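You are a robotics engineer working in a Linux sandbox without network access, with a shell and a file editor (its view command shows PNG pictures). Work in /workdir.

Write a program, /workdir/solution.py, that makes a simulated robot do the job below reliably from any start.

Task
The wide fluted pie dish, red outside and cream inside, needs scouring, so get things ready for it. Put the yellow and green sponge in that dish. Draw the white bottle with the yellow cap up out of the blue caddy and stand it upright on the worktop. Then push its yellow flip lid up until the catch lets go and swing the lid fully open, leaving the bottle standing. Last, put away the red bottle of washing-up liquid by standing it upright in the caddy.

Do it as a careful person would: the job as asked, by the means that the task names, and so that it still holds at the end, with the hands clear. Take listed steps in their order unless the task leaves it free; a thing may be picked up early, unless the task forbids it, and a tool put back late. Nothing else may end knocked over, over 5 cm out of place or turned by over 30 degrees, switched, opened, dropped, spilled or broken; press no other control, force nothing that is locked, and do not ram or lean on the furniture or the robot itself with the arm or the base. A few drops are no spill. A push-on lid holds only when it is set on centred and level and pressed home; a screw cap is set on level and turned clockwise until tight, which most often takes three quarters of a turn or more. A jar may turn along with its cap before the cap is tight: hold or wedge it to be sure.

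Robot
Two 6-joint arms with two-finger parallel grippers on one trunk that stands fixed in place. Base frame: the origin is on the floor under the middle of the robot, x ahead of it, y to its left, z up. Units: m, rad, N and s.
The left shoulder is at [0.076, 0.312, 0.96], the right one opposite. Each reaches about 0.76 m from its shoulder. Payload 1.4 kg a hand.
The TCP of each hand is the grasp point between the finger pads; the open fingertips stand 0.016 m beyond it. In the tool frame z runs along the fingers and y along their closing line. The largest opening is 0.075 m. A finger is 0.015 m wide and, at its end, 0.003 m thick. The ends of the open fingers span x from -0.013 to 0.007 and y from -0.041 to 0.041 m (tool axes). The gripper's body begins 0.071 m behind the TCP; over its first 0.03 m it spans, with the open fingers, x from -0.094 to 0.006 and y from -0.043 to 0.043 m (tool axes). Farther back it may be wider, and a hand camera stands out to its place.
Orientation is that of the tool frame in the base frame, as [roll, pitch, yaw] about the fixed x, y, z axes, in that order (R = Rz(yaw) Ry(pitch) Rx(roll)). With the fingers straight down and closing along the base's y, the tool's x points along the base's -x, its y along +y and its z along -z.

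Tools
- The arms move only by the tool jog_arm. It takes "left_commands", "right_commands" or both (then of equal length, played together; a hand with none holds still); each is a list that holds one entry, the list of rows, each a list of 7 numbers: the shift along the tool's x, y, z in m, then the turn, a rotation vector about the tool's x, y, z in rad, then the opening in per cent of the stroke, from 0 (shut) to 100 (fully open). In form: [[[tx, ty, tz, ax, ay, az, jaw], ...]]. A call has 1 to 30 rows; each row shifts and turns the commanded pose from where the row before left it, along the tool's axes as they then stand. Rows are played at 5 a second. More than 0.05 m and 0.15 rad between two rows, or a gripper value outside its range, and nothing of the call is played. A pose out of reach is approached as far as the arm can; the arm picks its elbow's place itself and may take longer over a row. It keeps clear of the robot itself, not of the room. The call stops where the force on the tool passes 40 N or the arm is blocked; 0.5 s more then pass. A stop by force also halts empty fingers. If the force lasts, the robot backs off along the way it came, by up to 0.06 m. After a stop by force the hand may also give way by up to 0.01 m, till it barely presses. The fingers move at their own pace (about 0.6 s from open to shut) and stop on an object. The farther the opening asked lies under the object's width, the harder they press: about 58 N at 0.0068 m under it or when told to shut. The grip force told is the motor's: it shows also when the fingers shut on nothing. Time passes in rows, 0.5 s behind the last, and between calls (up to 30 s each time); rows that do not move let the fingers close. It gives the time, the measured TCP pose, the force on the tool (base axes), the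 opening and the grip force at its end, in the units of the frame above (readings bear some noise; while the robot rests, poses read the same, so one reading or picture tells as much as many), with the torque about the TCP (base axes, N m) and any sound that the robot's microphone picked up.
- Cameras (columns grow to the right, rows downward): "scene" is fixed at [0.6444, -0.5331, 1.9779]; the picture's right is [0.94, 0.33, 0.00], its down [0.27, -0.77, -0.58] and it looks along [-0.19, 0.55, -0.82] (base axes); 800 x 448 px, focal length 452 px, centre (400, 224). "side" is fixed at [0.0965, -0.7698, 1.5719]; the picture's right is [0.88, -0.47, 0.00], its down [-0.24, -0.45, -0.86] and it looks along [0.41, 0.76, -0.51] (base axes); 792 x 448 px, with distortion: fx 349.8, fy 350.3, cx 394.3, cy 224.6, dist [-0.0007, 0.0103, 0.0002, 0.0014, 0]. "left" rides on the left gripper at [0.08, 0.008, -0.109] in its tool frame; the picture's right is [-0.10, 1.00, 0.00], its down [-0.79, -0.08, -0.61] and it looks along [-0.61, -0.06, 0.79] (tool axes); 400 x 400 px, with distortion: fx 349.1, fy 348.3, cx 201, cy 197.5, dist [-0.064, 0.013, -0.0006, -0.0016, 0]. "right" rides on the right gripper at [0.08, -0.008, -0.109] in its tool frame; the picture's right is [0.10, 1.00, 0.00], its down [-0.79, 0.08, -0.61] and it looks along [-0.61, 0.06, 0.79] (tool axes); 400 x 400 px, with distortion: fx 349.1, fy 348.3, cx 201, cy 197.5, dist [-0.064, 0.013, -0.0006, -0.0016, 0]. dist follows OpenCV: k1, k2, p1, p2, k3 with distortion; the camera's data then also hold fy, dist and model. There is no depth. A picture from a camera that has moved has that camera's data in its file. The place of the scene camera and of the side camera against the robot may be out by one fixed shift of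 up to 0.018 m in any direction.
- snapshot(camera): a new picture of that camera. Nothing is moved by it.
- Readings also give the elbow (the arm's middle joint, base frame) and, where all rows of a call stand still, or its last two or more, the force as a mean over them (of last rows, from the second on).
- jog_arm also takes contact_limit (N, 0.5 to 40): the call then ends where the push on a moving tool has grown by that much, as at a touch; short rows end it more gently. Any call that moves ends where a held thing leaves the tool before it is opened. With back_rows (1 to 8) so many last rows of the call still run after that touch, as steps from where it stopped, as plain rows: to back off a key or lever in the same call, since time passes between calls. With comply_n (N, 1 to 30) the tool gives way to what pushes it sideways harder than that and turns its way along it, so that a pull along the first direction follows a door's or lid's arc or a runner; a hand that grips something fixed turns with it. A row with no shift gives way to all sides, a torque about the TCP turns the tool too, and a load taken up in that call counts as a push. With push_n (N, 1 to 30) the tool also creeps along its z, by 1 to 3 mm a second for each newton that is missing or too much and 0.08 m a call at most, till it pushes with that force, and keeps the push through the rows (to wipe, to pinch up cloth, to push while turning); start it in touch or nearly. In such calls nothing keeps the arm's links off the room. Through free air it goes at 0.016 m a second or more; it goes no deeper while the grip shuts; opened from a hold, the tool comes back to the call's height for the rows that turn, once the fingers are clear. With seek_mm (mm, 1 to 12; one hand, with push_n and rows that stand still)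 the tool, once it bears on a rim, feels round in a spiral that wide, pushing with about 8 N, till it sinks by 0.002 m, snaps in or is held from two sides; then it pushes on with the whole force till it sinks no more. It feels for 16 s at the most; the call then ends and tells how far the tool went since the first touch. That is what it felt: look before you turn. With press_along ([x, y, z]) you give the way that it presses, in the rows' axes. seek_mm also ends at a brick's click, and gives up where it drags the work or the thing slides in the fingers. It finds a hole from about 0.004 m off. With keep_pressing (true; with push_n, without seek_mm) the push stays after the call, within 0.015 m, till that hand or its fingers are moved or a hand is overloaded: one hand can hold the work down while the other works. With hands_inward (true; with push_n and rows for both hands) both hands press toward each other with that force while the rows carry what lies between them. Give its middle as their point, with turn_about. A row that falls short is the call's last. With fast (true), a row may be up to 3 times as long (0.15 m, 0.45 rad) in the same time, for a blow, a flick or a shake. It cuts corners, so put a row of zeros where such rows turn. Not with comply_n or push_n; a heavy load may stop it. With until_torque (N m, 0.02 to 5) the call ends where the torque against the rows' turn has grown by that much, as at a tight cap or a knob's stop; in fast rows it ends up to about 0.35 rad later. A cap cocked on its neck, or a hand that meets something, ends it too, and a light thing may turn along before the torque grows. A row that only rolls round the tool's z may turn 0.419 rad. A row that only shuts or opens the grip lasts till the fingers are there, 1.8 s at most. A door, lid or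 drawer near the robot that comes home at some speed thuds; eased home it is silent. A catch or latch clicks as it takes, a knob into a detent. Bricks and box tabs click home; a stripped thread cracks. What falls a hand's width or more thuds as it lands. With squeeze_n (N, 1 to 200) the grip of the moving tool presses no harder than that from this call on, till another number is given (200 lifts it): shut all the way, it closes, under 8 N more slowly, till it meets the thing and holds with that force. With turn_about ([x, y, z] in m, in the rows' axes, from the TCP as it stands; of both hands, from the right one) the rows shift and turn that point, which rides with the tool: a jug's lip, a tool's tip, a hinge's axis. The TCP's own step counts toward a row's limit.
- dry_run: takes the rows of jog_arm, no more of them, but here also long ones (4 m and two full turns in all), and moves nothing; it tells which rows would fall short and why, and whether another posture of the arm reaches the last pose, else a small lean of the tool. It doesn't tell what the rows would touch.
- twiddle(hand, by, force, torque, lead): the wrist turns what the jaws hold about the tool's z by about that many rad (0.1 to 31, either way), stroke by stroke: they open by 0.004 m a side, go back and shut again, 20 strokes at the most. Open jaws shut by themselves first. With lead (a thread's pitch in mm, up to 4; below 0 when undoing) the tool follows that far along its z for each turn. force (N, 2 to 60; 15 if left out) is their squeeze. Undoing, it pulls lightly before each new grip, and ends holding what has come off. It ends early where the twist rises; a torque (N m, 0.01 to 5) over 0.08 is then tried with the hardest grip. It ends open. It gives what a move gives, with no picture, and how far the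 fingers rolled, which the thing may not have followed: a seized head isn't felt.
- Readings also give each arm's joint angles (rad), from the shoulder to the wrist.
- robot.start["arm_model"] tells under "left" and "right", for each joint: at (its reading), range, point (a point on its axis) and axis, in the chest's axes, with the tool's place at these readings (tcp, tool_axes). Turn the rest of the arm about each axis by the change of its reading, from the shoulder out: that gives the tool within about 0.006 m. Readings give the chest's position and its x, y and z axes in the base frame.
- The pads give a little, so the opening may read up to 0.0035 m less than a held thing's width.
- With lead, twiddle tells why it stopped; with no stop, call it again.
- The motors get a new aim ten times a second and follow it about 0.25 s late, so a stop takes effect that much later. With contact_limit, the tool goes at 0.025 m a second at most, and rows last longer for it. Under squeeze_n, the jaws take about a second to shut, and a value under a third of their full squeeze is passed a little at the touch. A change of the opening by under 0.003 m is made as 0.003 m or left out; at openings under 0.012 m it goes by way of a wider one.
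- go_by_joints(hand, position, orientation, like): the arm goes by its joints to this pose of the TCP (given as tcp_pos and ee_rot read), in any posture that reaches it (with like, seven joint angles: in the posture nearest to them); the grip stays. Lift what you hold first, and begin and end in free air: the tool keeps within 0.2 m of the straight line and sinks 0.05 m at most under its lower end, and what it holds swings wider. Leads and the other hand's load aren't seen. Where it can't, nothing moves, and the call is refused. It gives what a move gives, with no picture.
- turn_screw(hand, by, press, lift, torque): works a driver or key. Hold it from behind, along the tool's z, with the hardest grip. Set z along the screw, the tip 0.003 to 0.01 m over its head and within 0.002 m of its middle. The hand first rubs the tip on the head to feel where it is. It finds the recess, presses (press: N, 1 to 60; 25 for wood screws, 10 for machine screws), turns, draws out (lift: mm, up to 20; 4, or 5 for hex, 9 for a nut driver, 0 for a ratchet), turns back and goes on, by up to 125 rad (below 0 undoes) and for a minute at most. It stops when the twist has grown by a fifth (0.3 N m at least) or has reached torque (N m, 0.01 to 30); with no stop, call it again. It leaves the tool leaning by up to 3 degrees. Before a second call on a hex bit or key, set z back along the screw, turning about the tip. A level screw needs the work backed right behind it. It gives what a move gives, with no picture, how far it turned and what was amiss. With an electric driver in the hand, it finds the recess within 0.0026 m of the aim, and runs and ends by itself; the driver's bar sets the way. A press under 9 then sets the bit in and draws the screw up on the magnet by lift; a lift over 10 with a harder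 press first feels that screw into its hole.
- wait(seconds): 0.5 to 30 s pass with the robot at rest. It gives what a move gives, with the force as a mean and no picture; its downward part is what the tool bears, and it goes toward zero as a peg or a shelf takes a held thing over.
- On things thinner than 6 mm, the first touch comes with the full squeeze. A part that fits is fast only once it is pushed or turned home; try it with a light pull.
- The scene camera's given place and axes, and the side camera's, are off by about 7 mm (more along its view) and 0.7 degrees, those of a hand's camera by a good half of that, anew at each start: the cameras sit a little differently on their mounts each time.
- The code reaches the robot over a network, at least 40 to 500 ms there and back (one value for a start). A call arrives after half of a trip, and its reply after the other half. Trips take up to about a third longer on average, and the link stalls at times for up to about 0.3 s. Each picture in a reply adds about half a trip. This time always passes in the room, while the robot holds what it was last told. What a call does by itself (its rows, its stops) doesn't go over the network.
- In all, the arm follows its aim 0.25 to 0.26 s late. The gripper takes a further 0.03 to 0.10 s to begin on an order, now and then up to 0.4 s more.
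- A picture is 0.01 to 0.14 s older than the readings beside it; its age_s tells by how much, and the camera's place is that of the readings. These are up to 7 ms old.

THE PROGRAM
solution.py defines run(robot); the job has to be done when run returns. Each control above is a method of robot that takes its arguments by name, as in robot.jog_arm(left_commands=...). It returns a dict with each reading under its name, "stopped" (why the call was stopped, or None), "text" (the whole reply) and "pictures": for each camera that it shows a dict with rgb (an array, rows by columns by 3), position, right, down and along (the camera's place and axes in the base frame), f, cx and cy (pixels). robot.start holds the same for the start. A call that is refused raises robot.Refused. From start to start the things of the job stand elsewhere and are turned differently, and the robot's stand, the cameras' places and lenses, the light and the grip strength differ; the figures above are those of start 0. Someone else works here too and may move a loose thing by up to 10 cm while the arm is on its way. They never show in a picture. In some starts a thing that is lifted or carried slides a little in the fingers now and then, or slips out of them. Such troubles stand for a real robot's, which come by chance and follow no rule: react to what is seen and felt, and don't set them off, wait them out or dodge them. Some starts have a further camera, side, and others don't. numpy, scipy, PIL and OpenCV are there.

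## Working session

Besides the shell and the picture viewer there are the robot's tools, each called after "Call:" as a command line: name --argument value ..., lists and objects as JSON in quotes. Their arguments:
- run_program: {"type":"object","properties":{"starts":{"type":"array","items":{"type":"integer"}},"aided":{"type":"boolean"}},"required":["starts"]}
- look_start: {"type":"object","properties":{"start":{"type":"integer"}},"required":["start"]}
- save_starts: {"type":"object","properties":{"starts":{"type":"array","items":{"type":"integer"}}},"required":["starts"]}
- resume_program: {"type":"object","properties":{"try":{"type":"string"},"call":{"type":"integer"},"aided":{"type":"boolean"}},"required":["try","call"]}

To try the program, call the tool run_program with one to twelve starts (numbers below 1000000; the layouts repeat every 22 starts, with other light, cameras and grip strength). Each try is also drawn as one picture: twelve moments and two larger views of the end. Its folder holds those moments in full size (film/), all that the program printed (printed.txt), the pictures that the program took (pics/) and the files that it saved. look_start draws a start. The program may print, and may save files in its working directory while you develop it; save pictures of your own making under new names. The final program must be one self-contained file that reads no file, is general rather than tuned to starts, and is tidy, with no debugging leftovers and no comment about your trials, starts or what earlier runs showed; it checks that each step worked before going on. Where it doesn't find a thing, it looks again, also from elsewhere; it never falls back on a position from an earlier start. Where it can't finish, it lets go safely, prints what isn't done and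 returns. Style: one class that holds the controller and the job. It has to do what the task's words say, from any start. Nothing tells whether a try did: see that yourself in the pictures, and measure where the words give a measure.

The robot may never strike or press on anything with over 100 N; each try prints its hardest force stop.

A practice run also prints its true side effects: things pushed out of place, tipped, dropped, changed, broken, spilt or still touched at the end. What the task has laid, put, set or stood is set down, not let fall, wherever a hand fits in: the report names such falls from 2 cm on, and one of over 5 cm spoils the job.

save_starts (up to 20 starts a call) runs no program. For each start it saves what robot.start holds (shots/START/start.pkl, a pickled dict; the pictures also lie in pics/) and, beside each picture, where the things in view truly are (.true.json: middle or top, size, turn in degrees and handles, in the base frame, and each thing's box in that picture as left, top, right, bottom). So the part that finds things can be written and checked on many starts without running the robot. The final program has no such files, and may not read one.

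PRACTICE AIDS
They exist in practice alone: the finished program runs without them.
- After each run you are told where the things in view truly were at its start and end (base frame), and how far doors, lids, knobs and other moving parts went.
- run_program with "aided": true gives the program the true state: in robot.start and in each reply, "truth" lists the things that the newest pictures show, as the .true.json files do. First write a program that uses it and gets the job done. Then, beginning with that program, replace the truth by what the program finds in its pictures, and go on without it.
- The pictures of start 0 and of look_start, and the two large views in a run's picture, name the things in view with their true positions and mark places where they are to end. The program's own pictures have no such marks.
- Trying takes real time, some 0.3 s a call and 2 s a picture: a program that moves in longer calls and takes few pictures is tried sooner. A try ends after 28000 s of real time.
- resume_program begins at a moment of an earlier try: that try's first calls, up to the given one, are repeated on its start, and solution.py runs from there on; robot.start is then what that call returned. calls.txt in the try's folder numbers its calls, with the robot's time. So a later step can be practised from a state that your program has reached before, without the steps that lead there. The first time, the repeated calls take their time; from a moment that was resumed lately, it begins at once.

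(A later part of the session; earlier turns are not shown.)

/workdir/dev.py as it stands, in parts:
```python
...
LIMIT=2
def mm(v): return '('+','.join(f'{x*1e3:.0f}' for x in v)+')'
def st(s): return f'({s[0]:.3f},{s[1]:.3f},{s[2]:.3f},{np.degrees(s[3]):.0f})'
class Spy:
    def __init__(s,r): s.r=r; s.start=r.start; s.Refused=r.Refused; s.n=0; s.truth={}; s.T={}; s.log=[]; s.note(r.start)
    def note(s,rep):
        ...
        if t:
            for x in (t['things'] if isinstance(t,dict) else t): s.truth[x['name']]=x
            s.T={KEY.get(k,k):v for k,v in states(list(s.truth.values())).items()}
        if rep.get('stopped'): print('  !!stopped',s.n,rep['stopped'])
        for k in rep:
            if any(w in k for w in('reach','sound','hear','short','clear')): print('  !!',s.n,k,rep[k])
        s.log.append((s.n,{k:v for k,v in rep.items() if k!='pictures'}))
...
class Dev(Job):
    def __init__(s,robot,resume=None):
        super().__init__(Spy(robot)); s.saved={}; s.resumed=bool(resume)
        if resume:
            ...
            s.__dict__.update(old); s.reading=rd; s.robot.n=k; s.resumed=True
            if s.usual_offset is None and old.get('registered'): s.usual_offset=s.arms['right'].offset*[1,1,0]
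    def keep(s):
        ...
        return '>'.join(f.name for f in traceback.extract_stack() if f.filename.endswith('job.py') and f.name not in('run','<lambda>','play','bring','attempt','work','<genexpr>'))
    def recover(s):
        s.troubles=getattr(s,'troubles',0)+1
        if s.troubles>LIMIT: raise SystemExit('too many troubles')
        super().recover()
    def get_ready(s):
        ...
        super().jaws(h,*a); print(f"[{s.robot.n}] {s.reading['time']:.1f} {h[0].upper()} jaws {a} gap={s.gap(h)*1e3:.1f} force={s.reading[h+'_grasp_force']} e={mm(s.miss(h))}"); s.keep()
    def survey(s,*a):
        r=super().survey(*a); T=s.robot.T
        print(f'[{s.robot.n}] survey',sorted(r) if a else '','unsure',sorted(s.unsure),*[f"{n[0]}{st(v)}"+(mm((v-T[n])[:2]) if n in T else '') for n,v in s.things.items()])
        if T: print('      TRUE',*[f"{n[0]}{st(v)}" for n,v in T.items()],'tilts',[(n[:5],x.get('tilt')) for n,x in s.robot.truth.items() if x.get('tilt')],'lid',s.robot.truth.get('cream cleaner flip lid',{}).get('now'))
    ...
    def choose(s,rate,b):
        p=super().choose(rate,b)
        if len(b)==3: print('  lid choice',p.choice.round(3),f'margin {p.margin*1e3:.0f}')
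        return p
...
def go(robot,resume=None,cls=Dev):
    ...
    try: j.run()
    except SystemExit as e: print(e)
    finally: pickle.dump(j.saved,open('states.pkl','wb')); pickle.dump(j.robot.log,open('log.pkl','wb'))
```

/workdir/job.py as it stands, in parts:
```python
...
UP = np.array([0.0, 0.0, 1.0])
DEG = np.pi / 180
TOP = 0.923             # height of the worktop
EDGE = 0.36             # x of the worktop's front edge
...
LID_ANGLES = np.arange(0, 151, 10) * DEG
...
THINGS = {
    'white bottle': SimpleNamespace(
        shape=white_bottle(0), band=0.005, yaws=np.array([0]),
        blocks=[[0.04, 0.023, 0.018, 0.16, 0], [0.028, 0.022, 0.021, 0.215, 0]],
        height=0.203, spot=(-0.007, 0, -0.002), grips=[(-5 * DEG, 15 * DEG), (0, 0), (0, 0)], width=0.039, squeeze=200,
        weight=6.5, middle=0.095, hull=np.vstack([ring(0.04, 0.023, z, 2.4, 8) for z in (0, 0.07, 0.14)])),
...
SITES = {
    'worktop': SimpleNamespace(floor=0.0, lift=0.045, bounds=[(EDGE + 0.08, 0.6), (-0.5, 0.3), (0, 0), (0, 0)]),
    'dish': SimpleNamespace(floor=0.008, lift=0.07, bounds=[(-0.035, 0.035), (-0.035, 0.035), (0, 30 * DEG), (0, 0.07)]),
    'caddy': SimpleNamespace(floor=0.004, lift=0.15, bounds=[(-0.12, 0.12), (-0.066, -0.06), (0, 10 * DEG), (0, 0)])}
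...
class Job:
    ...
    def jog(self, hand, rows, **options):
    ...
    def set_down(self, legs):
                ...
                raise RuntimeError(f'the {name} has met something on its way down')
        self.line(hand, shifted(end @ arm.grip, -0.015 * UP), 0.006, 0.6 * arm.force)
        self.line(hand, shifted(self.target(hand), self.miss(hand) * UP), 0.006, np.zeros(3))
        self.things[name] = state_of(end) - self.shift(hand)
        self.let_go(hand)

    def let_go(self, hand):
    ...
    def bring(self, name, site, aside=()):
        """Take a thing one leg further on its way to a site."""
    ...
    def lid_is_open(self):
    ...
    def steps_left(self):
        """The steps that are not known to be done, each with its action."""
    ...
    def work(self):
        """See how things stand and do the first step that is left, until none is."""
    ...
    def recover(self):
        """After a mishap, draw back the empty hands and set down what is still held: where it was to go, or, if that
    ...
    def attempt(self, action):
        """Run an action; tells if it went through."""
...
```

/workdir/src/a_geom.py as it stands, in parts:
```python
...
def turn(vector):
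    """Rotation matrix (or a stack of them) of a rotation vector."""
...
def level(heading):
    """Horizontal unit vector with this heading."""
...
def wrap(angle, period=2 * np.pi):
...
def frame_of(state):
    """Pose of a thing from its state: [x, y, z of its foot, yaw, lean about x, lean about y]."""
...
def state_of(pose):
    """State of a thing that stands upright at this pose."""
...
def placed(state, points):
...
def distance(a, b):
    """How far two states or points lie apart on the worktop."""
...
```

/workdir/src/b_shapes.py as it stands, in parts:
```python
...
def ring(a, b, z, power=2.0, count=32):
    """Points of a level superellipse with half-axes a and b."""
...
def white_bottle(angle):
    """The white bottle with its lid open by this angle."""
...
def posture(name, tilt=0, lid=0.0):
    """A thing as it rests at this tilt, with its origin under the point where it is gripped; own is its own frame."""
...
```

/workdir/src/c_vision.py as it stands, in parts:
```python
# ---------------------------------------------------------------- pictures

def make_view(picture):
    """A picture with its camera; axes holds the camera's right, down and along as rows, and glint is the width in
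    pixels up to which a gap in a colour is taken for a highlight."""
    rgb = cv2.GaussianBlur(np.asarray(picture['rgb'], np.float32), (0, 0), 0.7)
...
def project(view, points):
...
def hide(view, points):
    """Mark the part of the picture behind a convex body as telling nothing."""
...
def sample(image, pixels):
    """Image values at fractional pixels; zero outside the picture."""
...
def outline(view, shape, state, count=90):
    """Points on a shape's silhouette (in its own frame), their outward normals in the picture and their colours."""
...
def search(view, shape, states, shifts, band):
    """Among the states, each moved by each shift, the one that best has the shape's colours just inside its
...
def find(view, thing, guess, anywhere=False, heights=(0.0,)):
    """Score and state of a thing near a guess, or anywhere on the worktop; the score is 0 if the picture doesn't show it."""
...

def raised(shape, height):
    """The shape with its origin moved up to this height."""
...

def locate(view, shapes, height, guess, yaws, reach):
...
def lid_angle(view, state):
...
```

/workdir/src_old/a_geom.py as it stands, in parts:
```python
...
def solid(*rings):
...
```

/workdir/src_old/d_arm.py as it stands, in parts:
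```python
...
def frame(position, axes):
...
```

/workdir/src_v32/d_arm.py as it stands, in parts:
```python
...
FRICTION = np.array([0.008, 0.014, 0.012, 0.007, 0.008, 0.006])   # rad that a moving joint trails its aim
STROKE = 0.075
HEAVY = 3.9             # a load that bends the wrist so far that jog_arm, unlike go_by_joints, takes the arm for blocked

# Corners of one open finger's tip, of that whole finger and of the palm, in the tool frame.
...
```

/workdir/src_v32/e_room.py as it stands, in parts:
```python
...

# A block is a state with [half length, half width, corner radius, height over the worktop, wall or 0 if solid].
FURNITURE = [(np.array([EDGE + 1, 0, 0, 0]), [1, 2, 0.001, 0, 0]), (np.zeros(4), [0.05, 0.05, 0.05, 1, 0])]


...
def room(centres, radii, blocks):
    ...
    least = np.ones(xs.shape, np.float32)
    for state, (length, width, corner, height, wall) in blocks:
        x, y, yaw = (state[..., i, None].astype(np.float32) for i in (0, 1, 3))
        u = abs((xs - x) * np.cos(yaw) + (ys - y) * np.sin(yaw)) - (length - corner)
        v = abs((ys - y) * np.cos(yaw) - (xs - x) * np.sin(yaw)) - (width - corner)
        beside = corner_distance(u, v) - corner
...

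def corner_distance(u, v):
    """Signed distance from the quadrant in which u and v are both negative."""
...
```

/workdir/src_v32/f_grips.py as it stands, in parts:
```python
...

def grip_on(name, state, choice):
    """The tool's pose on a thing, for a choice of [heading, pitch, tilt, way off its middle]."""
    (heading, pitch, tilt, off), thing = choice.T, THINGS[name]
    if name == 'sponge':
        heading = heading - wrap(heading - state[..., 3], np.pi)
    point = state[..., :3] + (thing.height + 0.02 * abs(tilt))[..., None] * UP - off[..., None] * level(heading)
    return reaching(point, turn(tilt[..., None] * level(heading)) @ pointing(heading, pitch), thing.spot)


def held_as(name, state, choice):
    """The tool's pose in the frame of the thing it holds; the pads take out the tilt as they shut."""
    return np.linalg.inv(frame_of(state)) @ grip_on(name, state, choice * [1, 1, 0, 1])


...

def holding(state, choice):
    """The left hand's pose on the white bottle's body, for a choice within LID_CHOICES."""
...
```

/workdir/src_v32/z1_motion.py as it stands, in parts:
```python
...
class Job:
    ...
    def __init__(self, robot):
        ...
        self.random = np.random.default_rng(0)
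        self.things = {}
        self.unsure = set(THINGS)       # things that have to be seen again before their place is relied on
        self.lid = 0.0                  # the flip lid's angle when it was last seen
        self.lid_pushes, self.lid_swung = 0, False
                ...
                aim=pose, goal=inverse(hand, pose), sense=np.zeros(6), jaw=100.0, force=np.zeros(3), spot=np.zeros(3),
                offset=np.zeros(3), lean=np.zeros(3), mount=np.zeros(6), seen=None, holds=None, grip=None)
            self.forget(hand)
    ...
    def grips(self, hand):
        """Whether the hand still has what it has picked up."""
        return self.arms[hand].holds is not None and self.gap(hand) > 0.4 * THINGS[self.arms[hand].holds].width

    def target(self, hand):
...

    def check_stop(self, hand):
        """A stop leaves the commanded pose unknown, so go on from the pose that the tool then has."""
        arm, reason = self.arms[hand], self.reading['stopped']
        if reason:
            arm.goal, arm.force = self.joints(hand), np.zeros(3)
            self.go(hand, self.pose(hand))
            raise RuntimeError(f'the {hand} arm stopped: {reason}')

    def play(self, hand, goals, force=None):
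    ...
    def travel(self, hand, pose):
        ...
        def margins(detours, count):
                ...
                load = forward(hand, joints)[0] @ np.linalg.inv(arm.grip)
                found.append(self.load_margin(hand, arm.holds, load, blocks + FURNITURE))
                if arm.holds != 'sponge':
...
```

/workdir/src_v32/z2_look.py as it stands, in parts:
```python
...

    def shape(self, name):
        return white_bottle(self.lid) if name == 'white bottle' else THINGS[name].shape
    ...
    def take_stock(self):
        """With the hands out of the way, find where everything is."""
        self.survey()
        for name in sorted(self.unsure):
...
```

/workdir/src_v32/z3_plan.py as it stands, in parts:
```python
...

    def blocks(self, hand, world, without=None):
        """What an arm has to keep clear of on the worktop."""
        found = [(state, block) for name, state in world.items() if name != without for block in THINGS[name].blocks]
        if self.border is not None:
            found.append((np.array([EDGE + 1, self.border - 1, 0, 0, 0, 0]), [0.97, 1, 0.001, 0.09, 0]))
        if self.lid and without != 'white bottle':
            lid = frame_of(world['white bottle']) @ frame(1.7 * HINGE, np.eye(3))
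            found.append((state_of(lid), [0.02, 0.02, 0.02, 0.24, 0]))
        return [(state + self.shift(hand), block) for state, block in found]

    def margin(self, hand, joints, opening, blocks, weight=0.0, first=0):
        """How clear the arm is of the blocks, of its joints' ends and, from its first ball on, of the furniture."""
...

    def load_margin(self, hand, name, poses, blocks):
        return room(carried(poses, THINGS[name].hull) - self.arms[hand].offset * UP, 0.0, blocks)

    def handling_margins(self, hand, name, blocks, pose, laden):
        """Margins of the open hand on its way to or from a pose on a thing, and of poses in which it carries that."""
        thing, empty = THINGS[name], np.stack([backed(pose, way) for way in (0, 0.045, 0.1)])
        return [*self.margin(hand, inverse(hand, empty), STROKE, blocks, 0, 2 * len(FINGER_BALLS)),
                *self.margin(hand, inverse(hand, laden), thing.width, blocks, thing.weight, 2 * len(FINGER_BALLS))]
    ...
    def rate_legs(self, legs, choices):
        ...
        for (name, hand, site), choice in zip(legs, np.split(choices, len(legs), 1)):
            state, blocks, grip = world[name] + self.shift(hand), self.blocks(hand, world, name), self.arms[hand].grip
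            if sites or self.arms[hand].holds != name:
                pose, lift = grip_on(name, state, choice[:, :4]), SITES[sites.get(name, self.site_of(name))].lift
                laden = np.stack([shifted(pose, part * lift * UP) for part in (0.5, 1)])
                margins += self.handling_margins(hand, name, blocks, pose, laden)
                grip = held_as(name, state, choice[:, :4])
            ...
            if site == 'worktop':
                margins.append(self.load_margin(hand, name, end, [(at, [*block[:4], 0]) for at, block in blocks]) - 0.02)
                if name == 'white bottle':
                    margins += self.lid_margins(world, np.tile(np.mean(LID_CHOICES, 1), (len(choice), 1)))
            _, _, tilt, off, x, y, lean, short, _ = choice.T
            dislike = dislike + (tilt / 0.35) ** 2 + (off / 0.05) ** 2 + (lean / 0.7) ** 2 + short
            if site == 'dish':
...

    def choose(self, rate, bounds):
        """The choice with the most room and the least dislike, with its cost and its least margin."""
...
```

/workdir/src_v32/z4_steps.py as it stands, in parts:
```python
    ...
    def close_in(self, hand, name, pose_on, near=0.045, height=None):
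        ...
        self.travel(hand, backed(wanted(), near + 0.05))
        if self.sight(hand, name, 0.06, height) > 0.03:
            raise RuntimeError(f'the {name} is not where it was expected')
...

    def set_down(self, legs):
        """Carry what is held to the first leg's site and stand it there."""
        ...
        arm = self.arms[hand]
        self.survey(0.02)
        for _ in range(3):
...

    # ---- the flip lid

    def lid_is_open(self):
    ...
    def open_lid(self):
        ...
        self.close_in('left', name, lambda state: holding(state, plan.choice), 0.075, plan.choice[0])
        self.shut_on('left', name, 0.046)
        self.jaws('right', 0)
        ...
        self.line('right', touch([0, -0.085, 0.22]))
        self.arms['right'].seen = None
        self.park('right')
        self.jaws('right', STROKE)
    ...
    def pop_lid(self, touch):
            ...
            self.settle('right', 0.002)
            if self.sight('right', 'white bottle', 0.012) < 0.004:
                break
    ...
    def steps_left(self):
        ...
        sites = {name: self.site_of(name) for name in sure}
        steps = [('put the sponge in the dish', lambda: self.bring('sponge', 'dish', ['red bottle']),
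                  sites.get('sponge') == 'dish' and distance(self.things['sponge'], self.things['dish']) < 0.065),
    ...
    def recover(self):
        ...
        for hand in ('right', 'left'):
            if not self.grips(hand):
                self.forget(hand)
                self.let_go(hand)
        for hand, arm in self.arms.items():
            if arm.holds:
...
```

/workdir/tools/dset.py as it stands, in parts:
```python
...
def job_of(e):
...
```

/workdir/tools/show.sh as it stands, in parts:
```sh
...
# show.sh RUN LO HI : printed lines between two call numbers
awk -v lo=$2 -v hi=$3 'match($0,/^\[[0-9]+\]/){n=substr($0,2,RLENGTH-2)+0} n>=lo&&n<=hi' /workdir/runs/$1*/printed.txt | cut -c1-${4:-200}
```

```bash
cd /workdir && python3 - <<'E'
import sys; sys.path.insert(0,'tools')
from ed import sub
sub('e_room.py',"""# A block is a state with [half length, half width, corner radius, height over the worktop, wall or 0 if solid].
FURNITURE = [(np.array([EDGE + 1, 0, 0, 0]), [1, 2, 0.001, 0, 0]), (np.zeros(4), [0.05, 0.05, 0.05, 1, 0])]
""","""# The worktop and the robot's trunk, each as a state with a block like those of the things.
FURNITURE = [(np.array([EDGE + 1, 0, 0, 0]), [1, 2, 0.001, 0, 0, 0]), (np.zeros(4), [0.05, 0.05, 0.05, 1, 0, 0])]
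""")
sub('e_room.py',"(length, width, corner, height, wall) in blocks","(length, width, corner, height, wall, middle) in blocks")
sub('e_room.py',"(xs - x) * np.sin(yaw)) - (width - corner)","(xs - x) * np.sin(yaw) - middle) - (width - corner)")
s=open('src/f_grips.py').read()
s=s.replace('''def grip_on(name, state, choice):
    """The tool's pose on a thing, for a choice of [heading, pitch, tilt, way off its middle]."""
    (heading, pitch, tilt, off), thing = choice.T, THINGS[name]
    if name == 'sponge':
        heading = heading - wrap(heading - state[..., 3], np.pi)
    point = state[..., :3] + (thing.height + 0.02 * abs(tilt))[..., None] * UP - off[..., None] * level(heading)
    return reaching(point, turn(tilt[..., None] * level(heading)) @ pointing(heading, pitch), thing.spot)


def held_as(name, state, choice):
    """The tool's pose in the frame of the thing it holds; the pads take out the tilt as they shut."""
    return np.linalg.inv(frame_of(state)) @ grip_on(name, state, choice * [1, 1, 0, 1])
''','''def nearest(heading, line):
    """Of the two ways along a line, the heading that is nearer to the given one."""
    return heading - wrap(heading - line, np.pi)


def grip_on(thing, state, choice):
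    """The tool's pose on a thing, for a choice of [heading, pitch, roll, way off its middle]."""
    heading, pitch, roll, off = choice.T
    if thing.name == 'sponge':
        heading = nearest(heading, state[..., 3])
    point = state[..., :3] + (thing.height + 0.02 * abs(roll))[..., None] * UP - off[..., None] * level(heading)
    return reaching(point, turn(roll[..., None] * level(heading)) @ pointing(heading, pitch), thing.spot)


def held_as(thing, state, choice):
    """The tool's pose in the frame of the thing it holds; the pads take out the roll as they shut."""
    return np.linalg.inv(frame_of(state)) @ grip_on(thing, state, choice * [1, 1, 0, 1])
''')
s=s.replace('''def holding(state, choice):''','''def raising(thing, state, choice, part):
    """A tipped bottle's own pose, and the tool's on its cap, part of the way up, for a choice within RAISING_CHOICES.

    The bottle turns on the edge of its foot, and its cap turns between the pads."""
    heading, first, last, swing, drag = choice.T
    side, across = np.sign(thing.tilt), state[3] + np.pi / 2
    start = frame_of(state) @ thing.own
    edge = carried(start, np.array([[0, -0.022 * side, 0]]))[0]
    axes = turn(part * swing[..., None] * UP) @ turn(-part * thing.tilt * DEG * level(state[3]))
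    own = frame(edge - axes @ edge - min(1.3 * part, 1) * side * drag[..., None] * level(across), axes) @ start
    tool = pointing(nearest(heading, across) + part * swing, first + part * (last - first))
    return own, reaching(own[..., :3, 3] + THINGS[thing.name].height * own[..., :3, 2], tool, thing.spot)


def holding(state, choice):''')
open('src/f_grips.py','w').write(s)

sub('z1_motion.py',"""        self.things = {}
        self.unsure = set(THINGS)       # things that have to be seen again before their place is relied on
""","""        self.things = {}                # each thing's state
        self.tilts = dict.fromkeys(THINGS, 0)
        self.shown = {}                 # where the scene camera last showed each thing
        self.unsure = set(THINGS)       # things that have to be seen again before their place is relied on
""")
sub('z1_motion.py',"mount=np.zeros(6), seen=None, holds=None","mount=np.zeros(6), holds=None")
sub('z1_motion.py','''        return self.arms[hand].holds is not None and self.gap(hand) > 0.4 * THINGS[self.arms[hand].holds].width
''','''        return self.arms[hand].holds is not None and self.gap(hand) > 0.012
''')
sub('z1_motion.py','''    def check_stop(self, hand):
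        """A stop leaves the commanded pose unknown, so go on from the pose that the tool then has."""
        arm, reason = self.arms[hand], self.reading['stopped']
        if reason:
            arm.goal, arm.force = self.joints(hand), np.zeros(3)
            self.go(hand, self.pose(hand))
            raise RuntimeError(f'the {hand} arm stopped: {reason}')
''','''    def relax(self, hand):
        """Go on from the pose that the tool has, whatever it was told before."""
        self.arms[hand].goal, self.arms[hand].force = self.joints(hand), np.zeros(3)
        self.go(hand, self.pose(hand))

    def check_stop(self, hand):
        reason = self.reading['stopped']
        if reason:
            self.relax(hand)
            raise RuntimeError(f'the {hand} arm stopped: {reason}')
''')

s=open('src/z2_look.py').read()
a=s.index("    def shape(self, name):")
s=s[:a]+'''    def thing(self, name):
        return posture(name, self.tilts[name], self.lid)

    def recognise(self, view, name, thorough, heights=(0.0,)):
        """A thing's state and tilt in a picture, or None. If it doesn't show clearly near where it was, a thorough
        search tries the whole worktop, and every tilt once the thing has been seen before."""
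        guess = self.things.get(name, np.array([0, 0, TOP, -np.pi / 2, 0, 0]))
        found = [(*find(view, self.thing(name), guess, name not in self.things, heights), self.tilts[name])]
        for tilts, bias in (([0], 0.95), (THINGS[name].tilts, 0.8)):
            if thorough and name in self.things and max(score for score, _, _ in found) < CLEAR:
                for tilt in tilts:
                    score, state = find(view, posture(name, tilt, self.lid), guess, True, heights)
                    found.append((bias * score, state, tilt))
        score, state, tilt = max(found, key=lambda one: one[0])
        return (state, tilt) if score else None

    def survey(self, at_rest=False):
        """Look for changes with the scene camera; tells if there are any. A thing that it shows as before stays as it
        is known, since a hand's camera may have seen it better."""
        view, changed = make_view(self.picture('scene')), False
        disc = ring(1, 1, 0, count=12) @ view.axes
        for hand, arm in self.arms.items():
            for centre, radius in zip(*arm_balls(hand, self.joints(hand), self.gap(hand))):
                hide(view, centre - arm.offset + (radius + 0.008) * disc)
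        held = {arm.holds: hand for hand, arm in self.arms.items()}
        for name in THINGS:
            if name in held:
                state, off = self.follow(held[name], view)
                changed |= off > 0.008
            else:
                found, before = self.recognise(view, name, at_rest), self.shown.get(name)
                if found and (before is None or found[1] != before[1] or has_moved(view, self.thing(name), before[0], found[0])):
                    self.shown[name], self.things[name], self.tilts[name] = found, found[0].copy(), found[1]
                    self.unsure.discard(name)
                    changed = True
                elif before and not found and at_rest:
                    self.doubt(name)
                state = self.things.get(name)
            if state is not None and name.endswith('bottle') and (name in held or name not in self.unsure):
                for _, points in self.thing(name).shape:
                    hide(view, placed(state, points.mean(0) + 1.15 * (points - points.mean(0))))
        return changed

    def doubt(self, name):
        """Take a thing's place as unknown until any camera shows it."""
        self.unsure.add(name)
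        self.shown.pop(name, None)

    def follow(self, hand, view):
        """Keep track of the held thing. Gives its state, and how far off that the scene camera showed it.

        Only the red bottle shows well enough in the hand to correct the arm's offset by it."""
        arm, name = self.arms[hand], self.arms[hand].holds
        pose = self.pose(hand) @ np.linalg.inv(arm.grip)
        state = np.r_[state_of(pose)[:4], np.cross(UP, pose[:3, 2])[:2]] - self.shift(hand)
        score, seen = find(view, self.thing(name), state) if name == 'red bottle' else (0, state)
        off = distance(seen, state) if score and distance(seen, state) < 0.05 else 0.0
        if off:
            arm.offset, state = arm.offset + (state - seen)[:3], np.r_[seen[:3], state[3:]]
        self.things[name] = np.r_[state[:2], TOP, state[3], 0, 0]
        return state, off

    def look_for(self, name):
        """Search the worktop for a thing with the hands' cameras."""
        for hand, inward in (('right', 1), ('left', -1)):
            for heading in inward * np.array([25, 50, 0]) * DEG:
                self.travel(hand, facing(hand, 0.26, 0.16, 60 * DEG, heading))
                found = self.recognise(self.hand_view(hand), name, True, np.linspace(-0.03, 0.03, 3))
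                if found:
                    self.things[name], self.tilts[name] = found[0] - self.shift(hand), found[1]
                    self.unsure.discard(name)
                    return self.park(hand)
            self.park(hand)
        self.doubt(name)
        raise RuntimeError(f'the {name} is nowhere to be seen')

    def take_stock(self):
        """With the hands out of the way, find where everything is."""
        self.survey(at_rest=True)
        for name in sorted(self.unsure):
            self.look_for(name)
        for name in ('sponge', 'white bottle', 'red bottle'):
            self.things[name][2] = TOP + SITES[self.site_of(name)].floor
        if self.border is None:
            self.border = min(state[1] for state in self.things.values()) - 0.14

    def register(self):
        """Tie the scene camera to the arms by a look at a bottle from above, where nothing is in the way."""
        self.survey(at_rest=True)
        hand, name = ('right', 'red bottle') if 'red bottle' in self.things else ('left', 'white bottle')
        if name in self.unsure:
            self.look_for(name)
        cap = self.things[name][:3] + THINGS[name].height * UP
        heading = np.arctan2(*(cap - BASE[hand])[[1, 0]])
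        self.travel(hand, reaching(cap, pointing(heading, 45 * DEG), (-0.02, 0, 0.12)))
        self.sight(hand, name, 0.08)
        self.park(hand)
        self.arms[OTHER[hand]].offset = self.usual_offset = self.arms[hand].offset * [1, 1, 0]

    def sight(self, hand, name, reach, height=None):
        """Look at a thing with a hand's camera and correct that arm's offset by it, as far as that is plausible, and
        the thing's state by the rest. Gives by how much the thing's state has changed for that arm."""
        arm, thing, guess, view = self.arms[hand], self.thing(name), self.known(hand, name), self.hand_view(hand)
        any_lid = name == 'white bottle' and self.lid_pushes > 0 and not thing.tilt
        shapes = [white_bottle(angle) for angle in LID_ANGLES] if any_lid else [thing.shape]
        yaws = thing.yaws if reach > 0.03 and (name == 'sponge' or thing.tilt) else [0]
        state, support = locate(view, shapes, thing.height, guess, yaws, reach)
        if support < 0.3 or np.linalg.norm((state - guess)[:3]) > 1.5 * reach + 0.01:
            self.unsure.add(name)
            raise RuntimeError(f'the {hand} camera does not show the {name} where it should be')
        if any_lid:
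            self.lid = lid_angle(view, state)
        arm.lean = np.r_[state[4:], 0]
        state[:3] += np.cross(arm.lean, UP) * ((height or thing.height) - thing.height)
        arm.offset = arm.offset + (state - guess)[:3]
        if self.usual_offset is not None:
            arm.offset = np.clip(arm.offset, self.usual_offset - DRIFT, self.usual_offset + DRIFT)
        self.things[name] = np.r_[state[:4], 0, 0] - self.shift(hand)
        return (state - guess)[:4]
'''
open('src/z2_look.py','w').write(s)
sub('c_vision.py',"def raised(",'''def has_moved(view, thing, before, now):
    """Whether the picture speaks for a new state rather than the old one, even if that is partly hidden."""
    if distance(before, now) < 0.012:
        return False
    old, new = (search(view, thing.shape, state[None], np.zeros((1, 3)), thing.band)[0] for state in (before, now))
    seen = sample(view.clear, project(view, placed(before, outline(view, thing.shape, before)[0]))).mean()
    return new > old + 0.4 * (1 - seen) ** 2


def raised(''')
sub('c_vision.py',"# ---------------------------------------------------------------- pictures\n","# ---------------------------------------------------------------- pictures\n\nCLEAR = 0.45            # score of a thing that shows too clearly to be looked for elsewhere\n\n")
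sub('d_arm.py',"STROKE = 0.075\n","STROKE = 0.075\nDRIFT = np.array([0.025, 0.025, 0.035])                           # how far the readings' error varies with the posture\n")

s=open('src/z3_plan.py').read()
a=s.index("    def blocks("); b=s.index("    def margin(")
s=s[:a]+'''    def blocks(self, hand, world, without=None):
        """What an arm has to keep clear of on the worktop."""
        found = [(state, block) for name, state in world.items() if name != without for block in self.thing(name).blocks]
        if self.border is not None:
            found.append((np.array([EDGE + 1, self.border - 1, 0, 0, 0, 0]), [0.97, 1, 0.001, 0.09, 0, 0]))
        return [(state + self.shift(hand), block) for state, block in found]

'''+s[b:]
s=s.replace('''    def load_margin(self, hand, name, poses, blocks):
        return room(carried(poses, THINGS[name].hull) - self.arms[hand].offset * UP, 0.0, blocks)

    def handling_margins(self, hand, name, blocks, pose, laden):
        """Margins of the open hand on its way to or from a pose on a thing, and of poses in which it carries that."""
        thing, empty = THINGS[name], np.stack([backed(pose, way) for way in (0, 0.045, 0.1)])
''','''    def load_margin(self, hand, thing, poses, blocks):
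        return room(carried(poses, thing.hull) - self.arms[hand].offset * UP, 0.0, blocks)

    def handling_margins(self, hand, thing, blocks, pose, laden):
        """Margins of the open hand on its way to or from a pose on a thing, and of poses in which it carries that."""
        empty = np.stack([backed(pose, way) for way in (0, 0.045, 0.1)])
''')
s=s.replace('''            state, blocks, grip = world[name] + self.shift(hand), self.blocks(hand, world, name), self.arms[hand].grip
''','''            thing, state = self.thing(name), world[name] + self.shift(hand)
            blocks, grip = self.blocks(hand, world, name), self.arms[hand].grip
''')
for f in ('grip_on(','held_as(','handling_margins(hand, ','load_margin(hand, '): s=s.replace(f+'name',f+'thing')
s=s.replace("[(at, [*block[:4], 0]) for at, block in blocks]","solid(blocks)")
s=s.replace("_, _, tilt, off,","_, _, roll, off,").replace("(tilt / 0.35)","(roll / 0.35)")
s=s.replace('''    def choose(self''','''    def rate_raising(self, hand, name, choices):
        """Margins and dislike of choices for standing a tipped bottle up."""
        thing, upright, blocks = self.thing(name), posture(name), self.blocks(hand, self.things, name)
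        steps = [raising(thing, self.known(hand, name), choices, part) for part in np.linspace(0, 1, 5)]
        owns, tools = map(np.array, zip(*steps))
        balls = carried(np.linalg.inv(owns) @ tools, HAND_BALLS[:, :3]) + TOP * UP
        margins = [*self.handling_margins(hand, posture(name), blocks, tools[0], tools[1:3]),
                   *self.handling_margins(hand, posture(name), blocks, tools[-1], tools[3:]),
                   *room(balls, HAND_BALLS[:, 3], [(np.zeros(4), block) for block in upright.blocks]),
                   self.load_margin(hand, upright, owns[-1], blocks) + 0.01, owns[-1, :, 0, 3] - EDGE - 0.035]
        _, _, _, swing, drag = choices.T
        pivot = np.linalg.norm(Rotation.from_matrix((np.linalg.inv(tools[0]) @ owns[0] @ np.linalg.inv(owns[-1]) @ tools[-1])[:, :3, :3]).as_rotvec(), axis=1)
        return margins, (pivot / 2) ** 2 + swing ** 2 + (drag / 0.08) ** 2

    def choose(self''')
open('src/z3_plan.py','w').write(s)
sub('z1_motion.py',"self.load_margin(hand, arm.holds, load","self.load_margin(hand, self.thing(arm.holds), load")
sub('e_room.py',"def corner_distance(",'''def solid(blocks):
    return [(state, [*block[:4], 0, block[5]]) for state, block in blocks]


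def corner_distance(''')

s=open('src/z4_steps.py').read()
a=s.index("        if self.sight(hand, name, 0.06, height) > 0.03:"); b=s.index("    def set_down(")
s=s[:a]+'''        change = self.sight(hand, name, 0.06, height)
        if np.linalg.norm(change[:2]) > 0.03 or abs(change[3]) > 25 * DEG:
            raise RuntimeError(f'the {name} is not as it was expected')
        for _ in range(3):
            self.line(hand, backed(wanted(), near))
            if np.linalg.norm(self.sight(hand, name, 0.025, height)[:3]) < 0.008:
                break
        self.line(hand, wanted(), 0.012, np.zeros(3))
        if np.linalg.norm(self.miss(hand)[:2]) > 0.012:
            raise RuntimeError(f'the {hand} hand does not get to the {name}')

    def shut_on(self, hand, name, width, squeeze):
        self.doubt(name)
        self.jaws(hand, 0, squeeze)
        if abs(self.gap(hand) - width) > 0.3 * width:
            raise RuntimeError(f'the {hand} hand has missed the {name}')

    def pick_up(self, plan):
        name, hand, _ = plan.legs[0]
        arm, thing, choice = self.arms[hand], self.thing(name), plan.choice[:4]
        if name == 'sponge':
            choice[0] = nearest(choice[0], self.things[name][3])
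        self.close_in(hand, name, lambda state: grip_on(thing, state, choice))
        self.shut_on(hand, name, thing.width, thing.squeeze)
        start, state = self.target(hand), self.known(hand, name)
        arm.holds, arm.grip = name, held_as(thing, state, choice) @ np.linalg.inv(grip_on(thing, state, choice)) @ start
        arm.spot = carried(np.linalg.inv(arm.grip), thing.middle * UP[None])[0]
        self.bear(hand, thing.weight)
        self.line(hand, shifted(start, 0.025 * UP), 0.005, -thing.weight * UP)
        self.learn(hand)
        self.line(hand, shifted(start, SITES[self.site_of(name)].lift * UP), 0.015)

'''+s[b:]
s=s.replace("self.survey(0.02)","self.survey()")
s=s.replace("self.shut_on('left', name, 0.046)","self.shut_on('left', name, 0.046, THINGS[name].squeeze)")
s=s.replace("        self.arms['right'].seen = None\n","")
s=s.replace("if self.sight('right', 'white bottle', 0.012) < 0.004:","if np.linalg.norm(self.sight('right', 'white bottle', 0.012)[:3]) < 0.004:")
s=s.replace('''    # ---- the flip lid
''','''    def stand_up(self, name):
        """Take a tipped bottle lightly by its cap and raise it onto its foot."""
        plans = {hand: self.choose(lambda choices: self.rate_raising(hand, name, choices), RAISING_CHOICES) for hand in BASE}
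        hand, plan = min(plans.items(), key=lambda item: item[1].cost)
        if plan.margin < -0.003:
            raise RuntimeError(f'there is no room to stand the {name} up')
        thing = self.thing(name)
        plan.choice[0] = nearest(plan.choice[0], self.things[name][3] + np.pi / 2)
        self.close_in(hand, name, lambda state: raising(thing, state, plan.choice, 0)[1])
        self.shut_on(hand, name, thing.width, 15)
        self.arms[hand].spot = np.array(thing.spot)
        steps = [raising(thing, self.known(hand, name), plan.choice, part) for part in np.linspace(0, 1, 25)]
        goals = inverse(hand, np.array([tool for _, tool in steps]))
        self.play(hand, goals[1:5], -0.45 * thing.weight * UP)
        self.play(hand, goals[5:], np.zeros(3))
        self.things[name], self.tilts[name] = state_of(steps[-1][0]) - self.shift(hand), 0
        self.let_go(hand)

    # ---- the flip lid
''')
s=s.replace('''        steps = [('put the sponge''','''        steps = [(f'stand the {name} up again', lambda name=name: self.stand_up(name), not self.tilts[name])
                 for name in ('white bottle', 'red bottle')]
        steps += [('put the sponge''')
s=s.replace('''            if not self.grips(hand):
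                self.forget(hand)
''','''            if not self.grips(hand):
                self.relax(hand)
                self.forget(hand)
''')
open('src/z4_steps.py','w').write(s)
E
python3 tools/build.py; sed -n '/def steps_left/,$p' src/z4_steps.py; cat tools/mock3.py
```

```text
    def steps_left(self):
        """The steps that are not known to be done, each with its action."""
        sure = set(THINGS) - self.unsure if len(self.things) == len(THINGS) else ()
        sites = {name: self.site_of(name) for name in sure}
        steps = [(f'stand the {name} up again', lambda name=name: self.stand_up(name), not self.tilts[name])
                 for name in ('white bottle', 'red bottle')]
        steps += [('put the sponge in the dish', lambda: self.bring('sponge', 'dish', ['red bottle']),
                  sites.get('sponge') == 'dish' and distance(self.things['sponge'], self.things['dish']) < 0.065),
                 ('stand the white bottle on the worktop', lambda: self.bring('white bottle', 'worktop', ['red bottle']),
                  sites.get('white bottle') == 'worktop'),
                 ('open the flip lid', self.open_lid, self.lid_is_open()),
                 ('stand the red bottle in the caddy', lambda: self.bring('red bottle', 'caddy'),
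                  sites.get('red bottle') == 'caddy')]
        return [(text, action) for text, action, done in steps if not done]

    def work(self):
        """See how things stand and do the first step that is left, until none is."""
        if self.usual_offset is None:
            self.register()
        self.take_stock()
        for _ in range(10):
            steps = self.steps_left()
            if not steps:
                return
            text, action = steps[0]
            print('Next:', text)
            action()
            self.take_stock()

    def recover(self):
        """After a mishap, draw back the empty hands and set down what is still held: where it was to go, or, if that
        fails too, anywhere on the worktop."""
        for hand in ('right', 'left'):
            if not self.grips(hand):
                self.relax(hand)
                self.forget(hand)
                self.let_go(hand)
        for hand, arm in self.arms.items():
            if arm.holds:
                legs, self.legs = self.legs, [(arm.holds, hand, 'worktop')]
                self.attempt(lambda: self.line(hand, shifted(self.target(hand), 0.02 * UP)))
                self.set_down(legs)

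    def attempt(self, action):
        """Run an action; tells if it went through."""
        try:
            action()
        except (RuntimeError, self.robot.Refused) as trouble:
            print('Trouble:', trouble)
            return False
        return True

    def run(self):
        self.attempt(self.get_ready)
        for _ in range(10):
            if self.attempt(self.work) or not any(self.attempt(self.recover) for _ in range(4)):
                break
        steps = [text for text, _ in self.steps_left()]
        print('Not done: ' + '; '.join(steps) if steps else 'The job is done.')


def run(robot):
    Job(robot).run()
from dims import *
import job
KEY=dict(white='white bottle',red='red bottle')
class R:
    class Refused(Exception): pass
class M(Job):
    def __init__(s,i,T=None,verbose=False):
        st,T0=load(i); r=R(); r.start=st; super().__init__(r); s.W={KEY.get(k,k):v.copy() for k,v in (T or T0).items()}; s.rows=0; s.calls=0; s.pics=0; s.tl=0.; s.verbose=verbose; s.worst=[]; s.out=[]
    def calibrate(s,h,p): return True
    def jog(s,h,rows,**o): s.rows+=len(rows); s.calls+=1
    def play(s,h,goals,force=None):
        goals=np.atleast_2d(goals); a=s.arms[h]
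        if slack(goals).min()<-0.02: raise RuntimeError('out of reach')
        s.rows+=len(goals)+1; s.calls+=1; a.goal=goals[-1]; P=forward(h,a.goal)[0]; a.aim=P
        if force is not None and force[2]<-6.9: P=shifted(P,0.05*UP); s.tl=31*DEG
        s.reading[h+'_tcp_pos']=P[:3,3]; s.reading[h+'_ee_rot']=Rotation.from_matrix(P[:3,:3]).as_euler('xyz')
        if a.holds: s.W[a.holds]=state_of(P@np.linalg.inv(a.grip))
    def jaws(s,h,o,squeeze=200): s.reading[h+'_finger_gap']=o; s.calls+=1; s.rows+=3
    def shut_on(s,h,n,w): s.unsure.add(n); s.reading[h+'_finger_gap']=w
    def survey(s,least=0):
        s.pics+=1; held={a.holds for a in s.arms.values()}
        for n in s.W:
            s.things[n]=s.W[n].copy()
            if n not in held: s.unsure.discard(n)
        return set()
    def sight(s,*a): s.pics+=1; s.lid=s.tl; return 0
    def swing_lid(s,t): super().swing_lid(t); s.tl=150*DEG
    def swing(s,h,*p,**k):
        a=s.arms[h]; c=np.array([a.goal,*p]); q=np.linspace(c[:-1],c[1:],30)
        if s.things:
            b=s.blocks(h,s.things,a.holds); m=s.margin(h,q,s.gap(h),b,a.model[12]).min()
            if a.holds: m=min(m,s.load_margin(h,a.holds,forward(h,q)[0]@np.linalg.inv(a.grip),b).min())
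            s.out.append(f"{m*1e3:.0f}")
        super().swing(h,*p,**k)
    def best_plan(s,*a):
        p=super().best_plan(*a); s.out.append('|'+'+'.join(f'{n[0]}{h[0].upper()}{t[0]}' for n,h,t in p.legs)+f'({p.margin*1e3:.0f})'); return p
    def choose(s,rate,b):
        p=super().choose(rate,b)
        if len(b)==3: s.out.append(f'[h{p.choice[0]*1e3:.0f} p{p.choice[1]/DEG:.0f} s{p.choice[2]/DEG:.0f} m{p.margin*1e3:.0f} at {s.things["white bottle"][0]:.2f} yaw {s.things["white bottle"][3]/DEG:.0f}]')
        return p
    def open_lid(s): s.out.append('|lid'); super().open_lid()
def go(i,T=None):
    m=M(i,T); t=time.time()
    job.print=lambda *a:m.out.append('\n     !!'+' '.join(map(str,a))) if a[0] not in('Next:','The job is done.') else 0
    m.run(); print(i,f'{time.time()-t:.0f}s rows {m.rows} calls {m.calls} pics {m.pics}',*m.out,flush=True)
if __name__=='__main__':
    for i in range(int(sys.argv[1]),int(sys.argv[2])): go(i)
```

```bash
cd /workdir && python3 - <<'E'
import sys; sys.path.insert(0,'tools')
from ed import sub
s=open('src/z4_steps.py').read()
a=s.index("    def steps_left("); b=s.index("    def work(")
s=s[:a]+'''    def steps_left(self):
        """The steps that are not known to be done, each with its action."""
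        sure = set(THINGS) - self.unsure if len(self.things) == len(THINGS) else ()
        sites = {name: self.site_of(name) for name in sure}
        steps = [
            ('stand the white bottle up again', lambda: self.stand_up('white bottle'), not self.tilts['white bottle']),
            ('stand the red bottle up again', lambda: self.stand_up('red bottle'), not self.tilts['red bottle']),
            ('put the sponge in the dish', lambda: self.bring('sponge', 'dish', ['red bottle']),
             sites.get('sponge') == 'dish' and distance(self.things['sponge'], self.things['dish']) < 0.065),
            ('stand the white bottle on the worktop', lambda: self.bring('white bottle', 'worktop', ['red bottle']),
             sites.get('white bottle') == 'worktop'),
            ('open the flip lid', self.open_lid, self.lid_is_open()),
            ('stand the red bottle in the caddy', lambda: self.bring('red bottle', 'caddy'),
             sites.get('red bottle') == 'caddy')]
        return [(text, action) for text, action, done in steps if not done]

'''+s[b:]
a=s.index("    def recover("); b=s.index("    def attempt(")
s=s[:a]+'''    def recover(self, failures):
        """After a mishap, draw back the empty hands and set down what is still held: where it was to go; if that
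        fails, anywhere on the worktop; and if that fails too, right where it is."""
        for hand in ('right', 'left'):
            if not self.grips(hand):
                self.relax(hand)
                self.forget(hand)
                self.let_go(hand)
        for hand, arm in self.arms.items():
            if arm.holds and failures < 3:
                self.attempt(lambda: self.line(hand, shifted(self.target(hand), 0.02 * UP)))
                self.set_down([(arm.holds, hand, 'worktop')] if failures else self.legs)
            elif arm.holds:
                height = (self.target(hand) @ np.linalg.inv(arm.grip))[2, 3] - arm.offset[2] - TOP
                self.attempt(lambda: self.lower(hand, shifted(self.target(hand), -height * UP)))
                self.let_go(hand)

'''+s[b:]
s=s.replace("not any(self.attempt(self.recover) for _ in range(4)):","not any(self.attempt(lambda: self.recover(count)) for count in range(5)):")
s=s.replace('''        self.line(hand, shifted(end @ arm.grip, -0.015 * UP), 0.006, 0.6 * arm.force)
        self.line(hand, shifted(self.target(hand), self.miss(hand) * UP), 0.006, np.zeros(3))
        self.things[name] = state_of(end) - self.shift(hand)
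        self.let_go(hand)
''','''        self.lower(hand, end @ arm.grip)
        self.things[name] = state_of(end) - self.shift(hand)
        self.let_go(hand)

    def lower(self, hand, pose):
        """Ease the hand down to a pose and a little beyond, and hand the load over to what it has met."""
        self.line(hand, shifted(pose, -0.015 * UP), 0.006, 0.6 * self.arms[hand].force)
        self.line(hand, shifted(self.target(hand), self.miss(hand) * UP), 0.006, np.zeros(3))
''')
open('src/z4_steps.py','w').write(s)

s=open('dev.py').read()
s=s.replace("KEY=dict(","""import builtins
LOG=[]
def print(*a): LOG.append(' '.join(map(str,a)))
def say(*a): print(*a); builtins.print(*a)
job.print=say
KEY=dict(""",1)
s=s.replace("LIMIT=2","LIMIT=6")
s=s.replace("""    def recover(s):
        s.troubles=getattr(s,'troubles',0)+1
        if s.troubles>LIMIT: raise SystemExit('too many troubles')
        super().recover()""","""    def recover(s,*a):
        s.troubles=getattr(s,'troubles',0)+1
        if s.troubles>LIMIT: raise SystemExit('too many troubles')
        super().recover(*a)""")
s=s.replace("""    def survey(s,*a):
        r=super().survey(*a); T=s.robot.T
        print(f'[{s.robot.n}] survey',sorted(r) if a else '','unsure',sorted(s.unsure),*[f"{n[0]}{st(v)}"+""","""    def look_for(s,n):
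        say(f'[{s.robot.n}] look_for',n); super().look_for(n); print(f'[{s.robot.n}] found',st(s.things[n]),s.tilts[n],'true',st(s.robot.T.get(n,np.zeros(4)))); s.keep()
    def survey(s,*a,**k):
        r=super().survey(*a,**k); T=s.robot.T
        print(f'[{s.robot.n}] survey',r,'unsure',sorted(s.unsure),*[f"{n[0]}{st(v)}"+(f'/{s.tilts[n]}' if s.tilts[n] else '')+""")
s=s.replace("        if len(b)==3: print('  lid choice'","        if len(b) in(3,5): print('  choice'")
s=s.replace("    except SystemExit as e: print(e)\n    finally: ","    except SystemExit as e: say(e)\n    finally: open('log.txt','w').write('\\n'.join(LOG)); LOG.clear(); ")
s=s.replace("        if rep.get('stopped'): print(","        if rep.get('stopped'): say(")
s=s.replace("            for x in (t['things'] if isinstance(t,dict) else t): s.truth[x['name']]=x\n","""            for x in (t['things'] if isinstance(t,dict) else t):
                o=s.truth.get(x['name'])
                if o and 'centre' in x and x['name'] in('pie dish','carry caddy','sponge','cream cleaner','washing-up liquid') and np.linalg.norm(np.subtract(x['centre'],o['centre']))>0.008 and x['name'] not in s.busy(): say(f'  [{s.n}] MOVED',x['name'],mm(np.subtract(x['centre'],o['centre'])),x.get('tilt'))
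                s.truth[x['name']]=x
""")
s=s.replace("s.log=[]; s.note(r.start)","s.log=[]; s.busy=lambda:(); s.note(r.start)")
s=s.replace("s.saved={}; s.resumed=bool(resume)","s.saved={}; s.resumed=bool(resume); s.robot.busy=lambda:[{'red bottle':'washing-up liquid','white bottle':'cream cleaner'}.get(n,n) for n in s.unsure]")
s=s.replace("            if s.usual_offset is None and old.get('registered')","            if 'shown' not in old: s.shown={n:(v.copy(),0) for n,v in s.things.items() if n not in s.unsure}\n            if s.usual_offset is None and old.get('registered')")
open('dev.py','w').write(s)
s=open('tools/show.sh').read().replace("/workdir/runs/$1*/printed.txt","$(ls /workdir/runs/$1/log.txt /workdir/runs/$1*/log.txt /workdir/runs/$1*/printed.txt 2>/dev/null | sort -t/ -k5 -s | head -1)")
open('tools/show.sh','w').write(s)
s=open('tools/mock3.py').read()
s=s.replace("def shut_on(s,h,n,w)","def shut_on(s,h,n,w,q)").replace("def survey(s,least=0)","def survey(s,at_rest=0)").replace("return set()","return False").replace("s.lid=s.tl; return 0","s.lid=s.tl; return np.zeros(4)").replace("s.load_margin(h,a.holds,","s.load_margin(h,s.thing(a.holds),")
s=s.replace("    def jog(s,h,rows","    def go(s,h,p): pass\n    def jog(s,h,rows")
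open('tools/mock3.py','w').write(s)
E
python3 tools/build.py; export OMP_NUM_THREADS=1; python3 tools/mock3.py 0 2; python3 -m pyflakes job.py 2>/dev/null | head
```

```text
0 14s rows 565 calls 66 pics 25 33 33 |sRd(19) 23 27 33 |wLw(19) 58 31 51 |lid [h130 p3 s12 m21 at 0.44 yaw -53] 37 40 46 29 |rRc(28) 54 19 62
1 14s rows 553 calls 66 pics 25 30 30 |sRd(13) 23 37 6 |wLw(26) 58 31 52 |lid [h130 p1 s13 m27 at 0.44 yaw -62] 44 43 45 37 |rLc(34) 64 34 63
```

```bash
cd /workdir && cat > tools/sv.py <<'E'
"""sv.py [pat]: redo the surveys of the data set; prints what looks wrong"""
from dset import *
TN={'white bottle':'cream cleaner','red bottle':'washing-up liquid'}
scores={}; of=job.find
def f2(v,th,g,*a):
    r=of(v,th,g,*a); got.setdefault(th.name,[]).append((th.tilt,round(float(r[0]),2))); return r
job.find=f2
for e in entries(sys.argv[1] if len(sys.argv)>1 else '02[1-9]*',lambda e:e['cam']=='scene'):
    j=job_of(e); T=e['T']; held=[a.holds for a in j.arms.values() if a.holds]; got={}
    j.shown=e.get('shown') or {n:(v.copy(),0) for n,v in j.things.items() if n not in j.unsure}; j.tilts.update(e.get('tilts',{})); old=copy.deepcopy(j.things)
    t=time.time(); ch=j.survey(not held); t=time.time()-t
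    ref=np.median([(j.things[n]-T[n])[:2] for n in j.things if n in T],0); o=[]
    for n in THINGS:
        if n in held: continue
        tt=e['truth'].get(TN.get(n,n),{}).get('tilt') or 0
        if not held and n in got: scores.setdefault(n,[]).append(got[n][0][1])
        if n in j.unsure: o.append(f'{n} UNSURE {got[n]}')
        elif j.tilts[n] or tt>10: o.append(f'{n} tilt {j.tilts[n]} true {tt} {j.things[n].round(3)} {got[n]}')
        elif n in T and np.linalg.norm((j.things[n]-T[n])[:2]-ref)>0.022: o.append(f'{n} OFF {mm((j.things[n]-T[n])[:2]-ref)} {got[n]}')
        elif held and distance(old[n],j.things[n])>0: o.append(f'{n} moved {mm((j.things[n]-old[n])[:2])} err {mm((j.things[n]-T[n])[:2]-ref)}')
        elif len(got[n])>1: o.append(f'{n[0]}:{got[n][0][1]}/{max(s for t,s in got[n] if t) if any(t for t,s in got[n]) else 0}')
    if o: print(e['run'],e['call'],held,f'{t:.0f}s',*o,flush=True)
for n,v in scores.items(): print(n,np.percentile(v,[0,5,25,50,100]))
E
export OMP_NUM_THREADS=1; (timeout 560 python3 tools/sv.py '021*' > /tmp/a.txt 2>&1 & timeout 560 python3 tools/sv.py '022_start1*' > /tmp/b.txt 2>&1; wait); cat /tmp/a.txt /tmp/b.txt | cut -c1-260
```

```text
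021_start14 65 [] 15s s:0.4/0.34
021_start14 78 [] 16s s:0.41/0.33
021_start14 97 [] 14s s:0.42/0.35
021_start14 128 [] 14s s:0.45/0.41
021_start14 142 [] 93s white bottle tilt 90 true 0 [ 0.4   -0.143  0.923 -1.521 -0.    -0.   ] [(0, 0.32), (0, 0.28), (20, 0.58), (-20, 0.62), (35, 0.61), (-35, 0.51), (75, 0.54), (-75, 0.57), (90, 0.69), (-90, 0.62)] red bottle tilt -35 true 90 [ 0.633 -0.08 
021_start14 149 [] 59s white bottle tilt 90 true 0 [ 0.4   -0.142  0.923 -1.52  -0.    -0.   ] [(0, 0.27), (0, 0.29), (20, 0.58), (-20, 0.61), (35, 0.59), (-35, 0.49), (75, 0.54), (-75, 0.57), (90, 0.69), (-90, 0.61)] red bottle tilt -35 true 90 [ 0.621 -0.086
021_start14 152 [] 58s white bottle tilt 90 true 0 [ 0.4   -0.143  0.923 -1.515 -0.    -0.   ] [(0, 0.26), (0, 0.3), (20, 0.58), (-20, 0.6), (35, 0.6), (-35, 0.49), (75, 0.54), (-75, 0.57), (90, 0.68), (-90, 0.65)] red bottle tilt -35 true 90 [ 0.62  -0.086  0
021_start3 46 ['sponge'] 0s caddy OFF (0,-35) [(0, 0.62)]
021_start3 48 ['sponge'] 0s caddy OFF (0,-35) [(0, 0.61)]
021_start3 56 [] 1s caddy OFF (1,-35) [(0, 0.61)]
021_start3 65 ['white bottle'] 0s caddy OFF (1,-32) [(0, 0.62)] sponge moved (-0,-16) err (-1,-2)
021_start3 67 ['white bottle'] 0s caddy moved (0,29) err (1,-6) sponge moved (0,-17) err (-1,-6)
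021_start3 69 ['white bottle'] 0s sponge moved (-0,-15) err (-1,-5)
021_start34 5 [] 3s sponge UNSURE [(0, 0.0)]
021_start34 8 [] 2s sponge UNSURE [(0, 0.0)]
021_start34 11 [] 2s sponge UNSURE [(0, 0.0)]
021_start34 14 [] 2s sponge UNSURE [(0, 0.0)]
021_start34 17 [] 2s sponge UNSURE [(0, 0.0)]
021_start34 20 [] 2s sponge UNSURE [(0, 0.0)]
021_start4 39 ['white bottle'] 0s sponge moved (9,-11) err (3,0)
white bottle [0.26   0.2925 0.64   0.685  0.82  ]
red bottle [0.    0.    0.53  0.555 0.71 ]
caddy [0.61  0.628 0.84  0.92  0.97 ]
dish [0.57   0.5945 0.74   0.76   0.92  ]
sponge [0.     0.     0.4125 0.56   0.65  ]
022_start10 28 [] 51s r:0.43/0.54
022_start10 56 ['white bottle'] 1s sponge moved (3,-12) err (-6,0)
022_start10 58 ['white bottle'] 1s sponge moved (3,-12) err (-4,-1)
022_start11 28 [] 14s s:0.42/0.42
022_start11 37 ['white bottle'] 1s sponge moved (20,14) err (4,2)
022_start11 39 ['white bottle'] 1s sponge moved (20,13) err (4,0)
022_start13 118 ['red bottle'] 1s white bottle OFF (112,0) [(0, 0.29)]
022_start13 120 ['red bottle'] 1s white bottle moved (-117,7) err (-5,7)
022_start15 39 ['white bottle'] 1s sponge moved (5,-16) err (4,0)
022_start15 48 [] 46s r:0.44/0.51
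white bottle [0.58  0.602 0.73  0.75  0.83 ]
red bottle [0.43  0.446 0.51  0.6   0.65 ]
caddy [0.85  0.852 0.88  0.9   0.95 ]
dish [0.67 0.68 0.7  0.79 0.83]
sponge [0.42 0.48 0.51 0.52 0.67]
```

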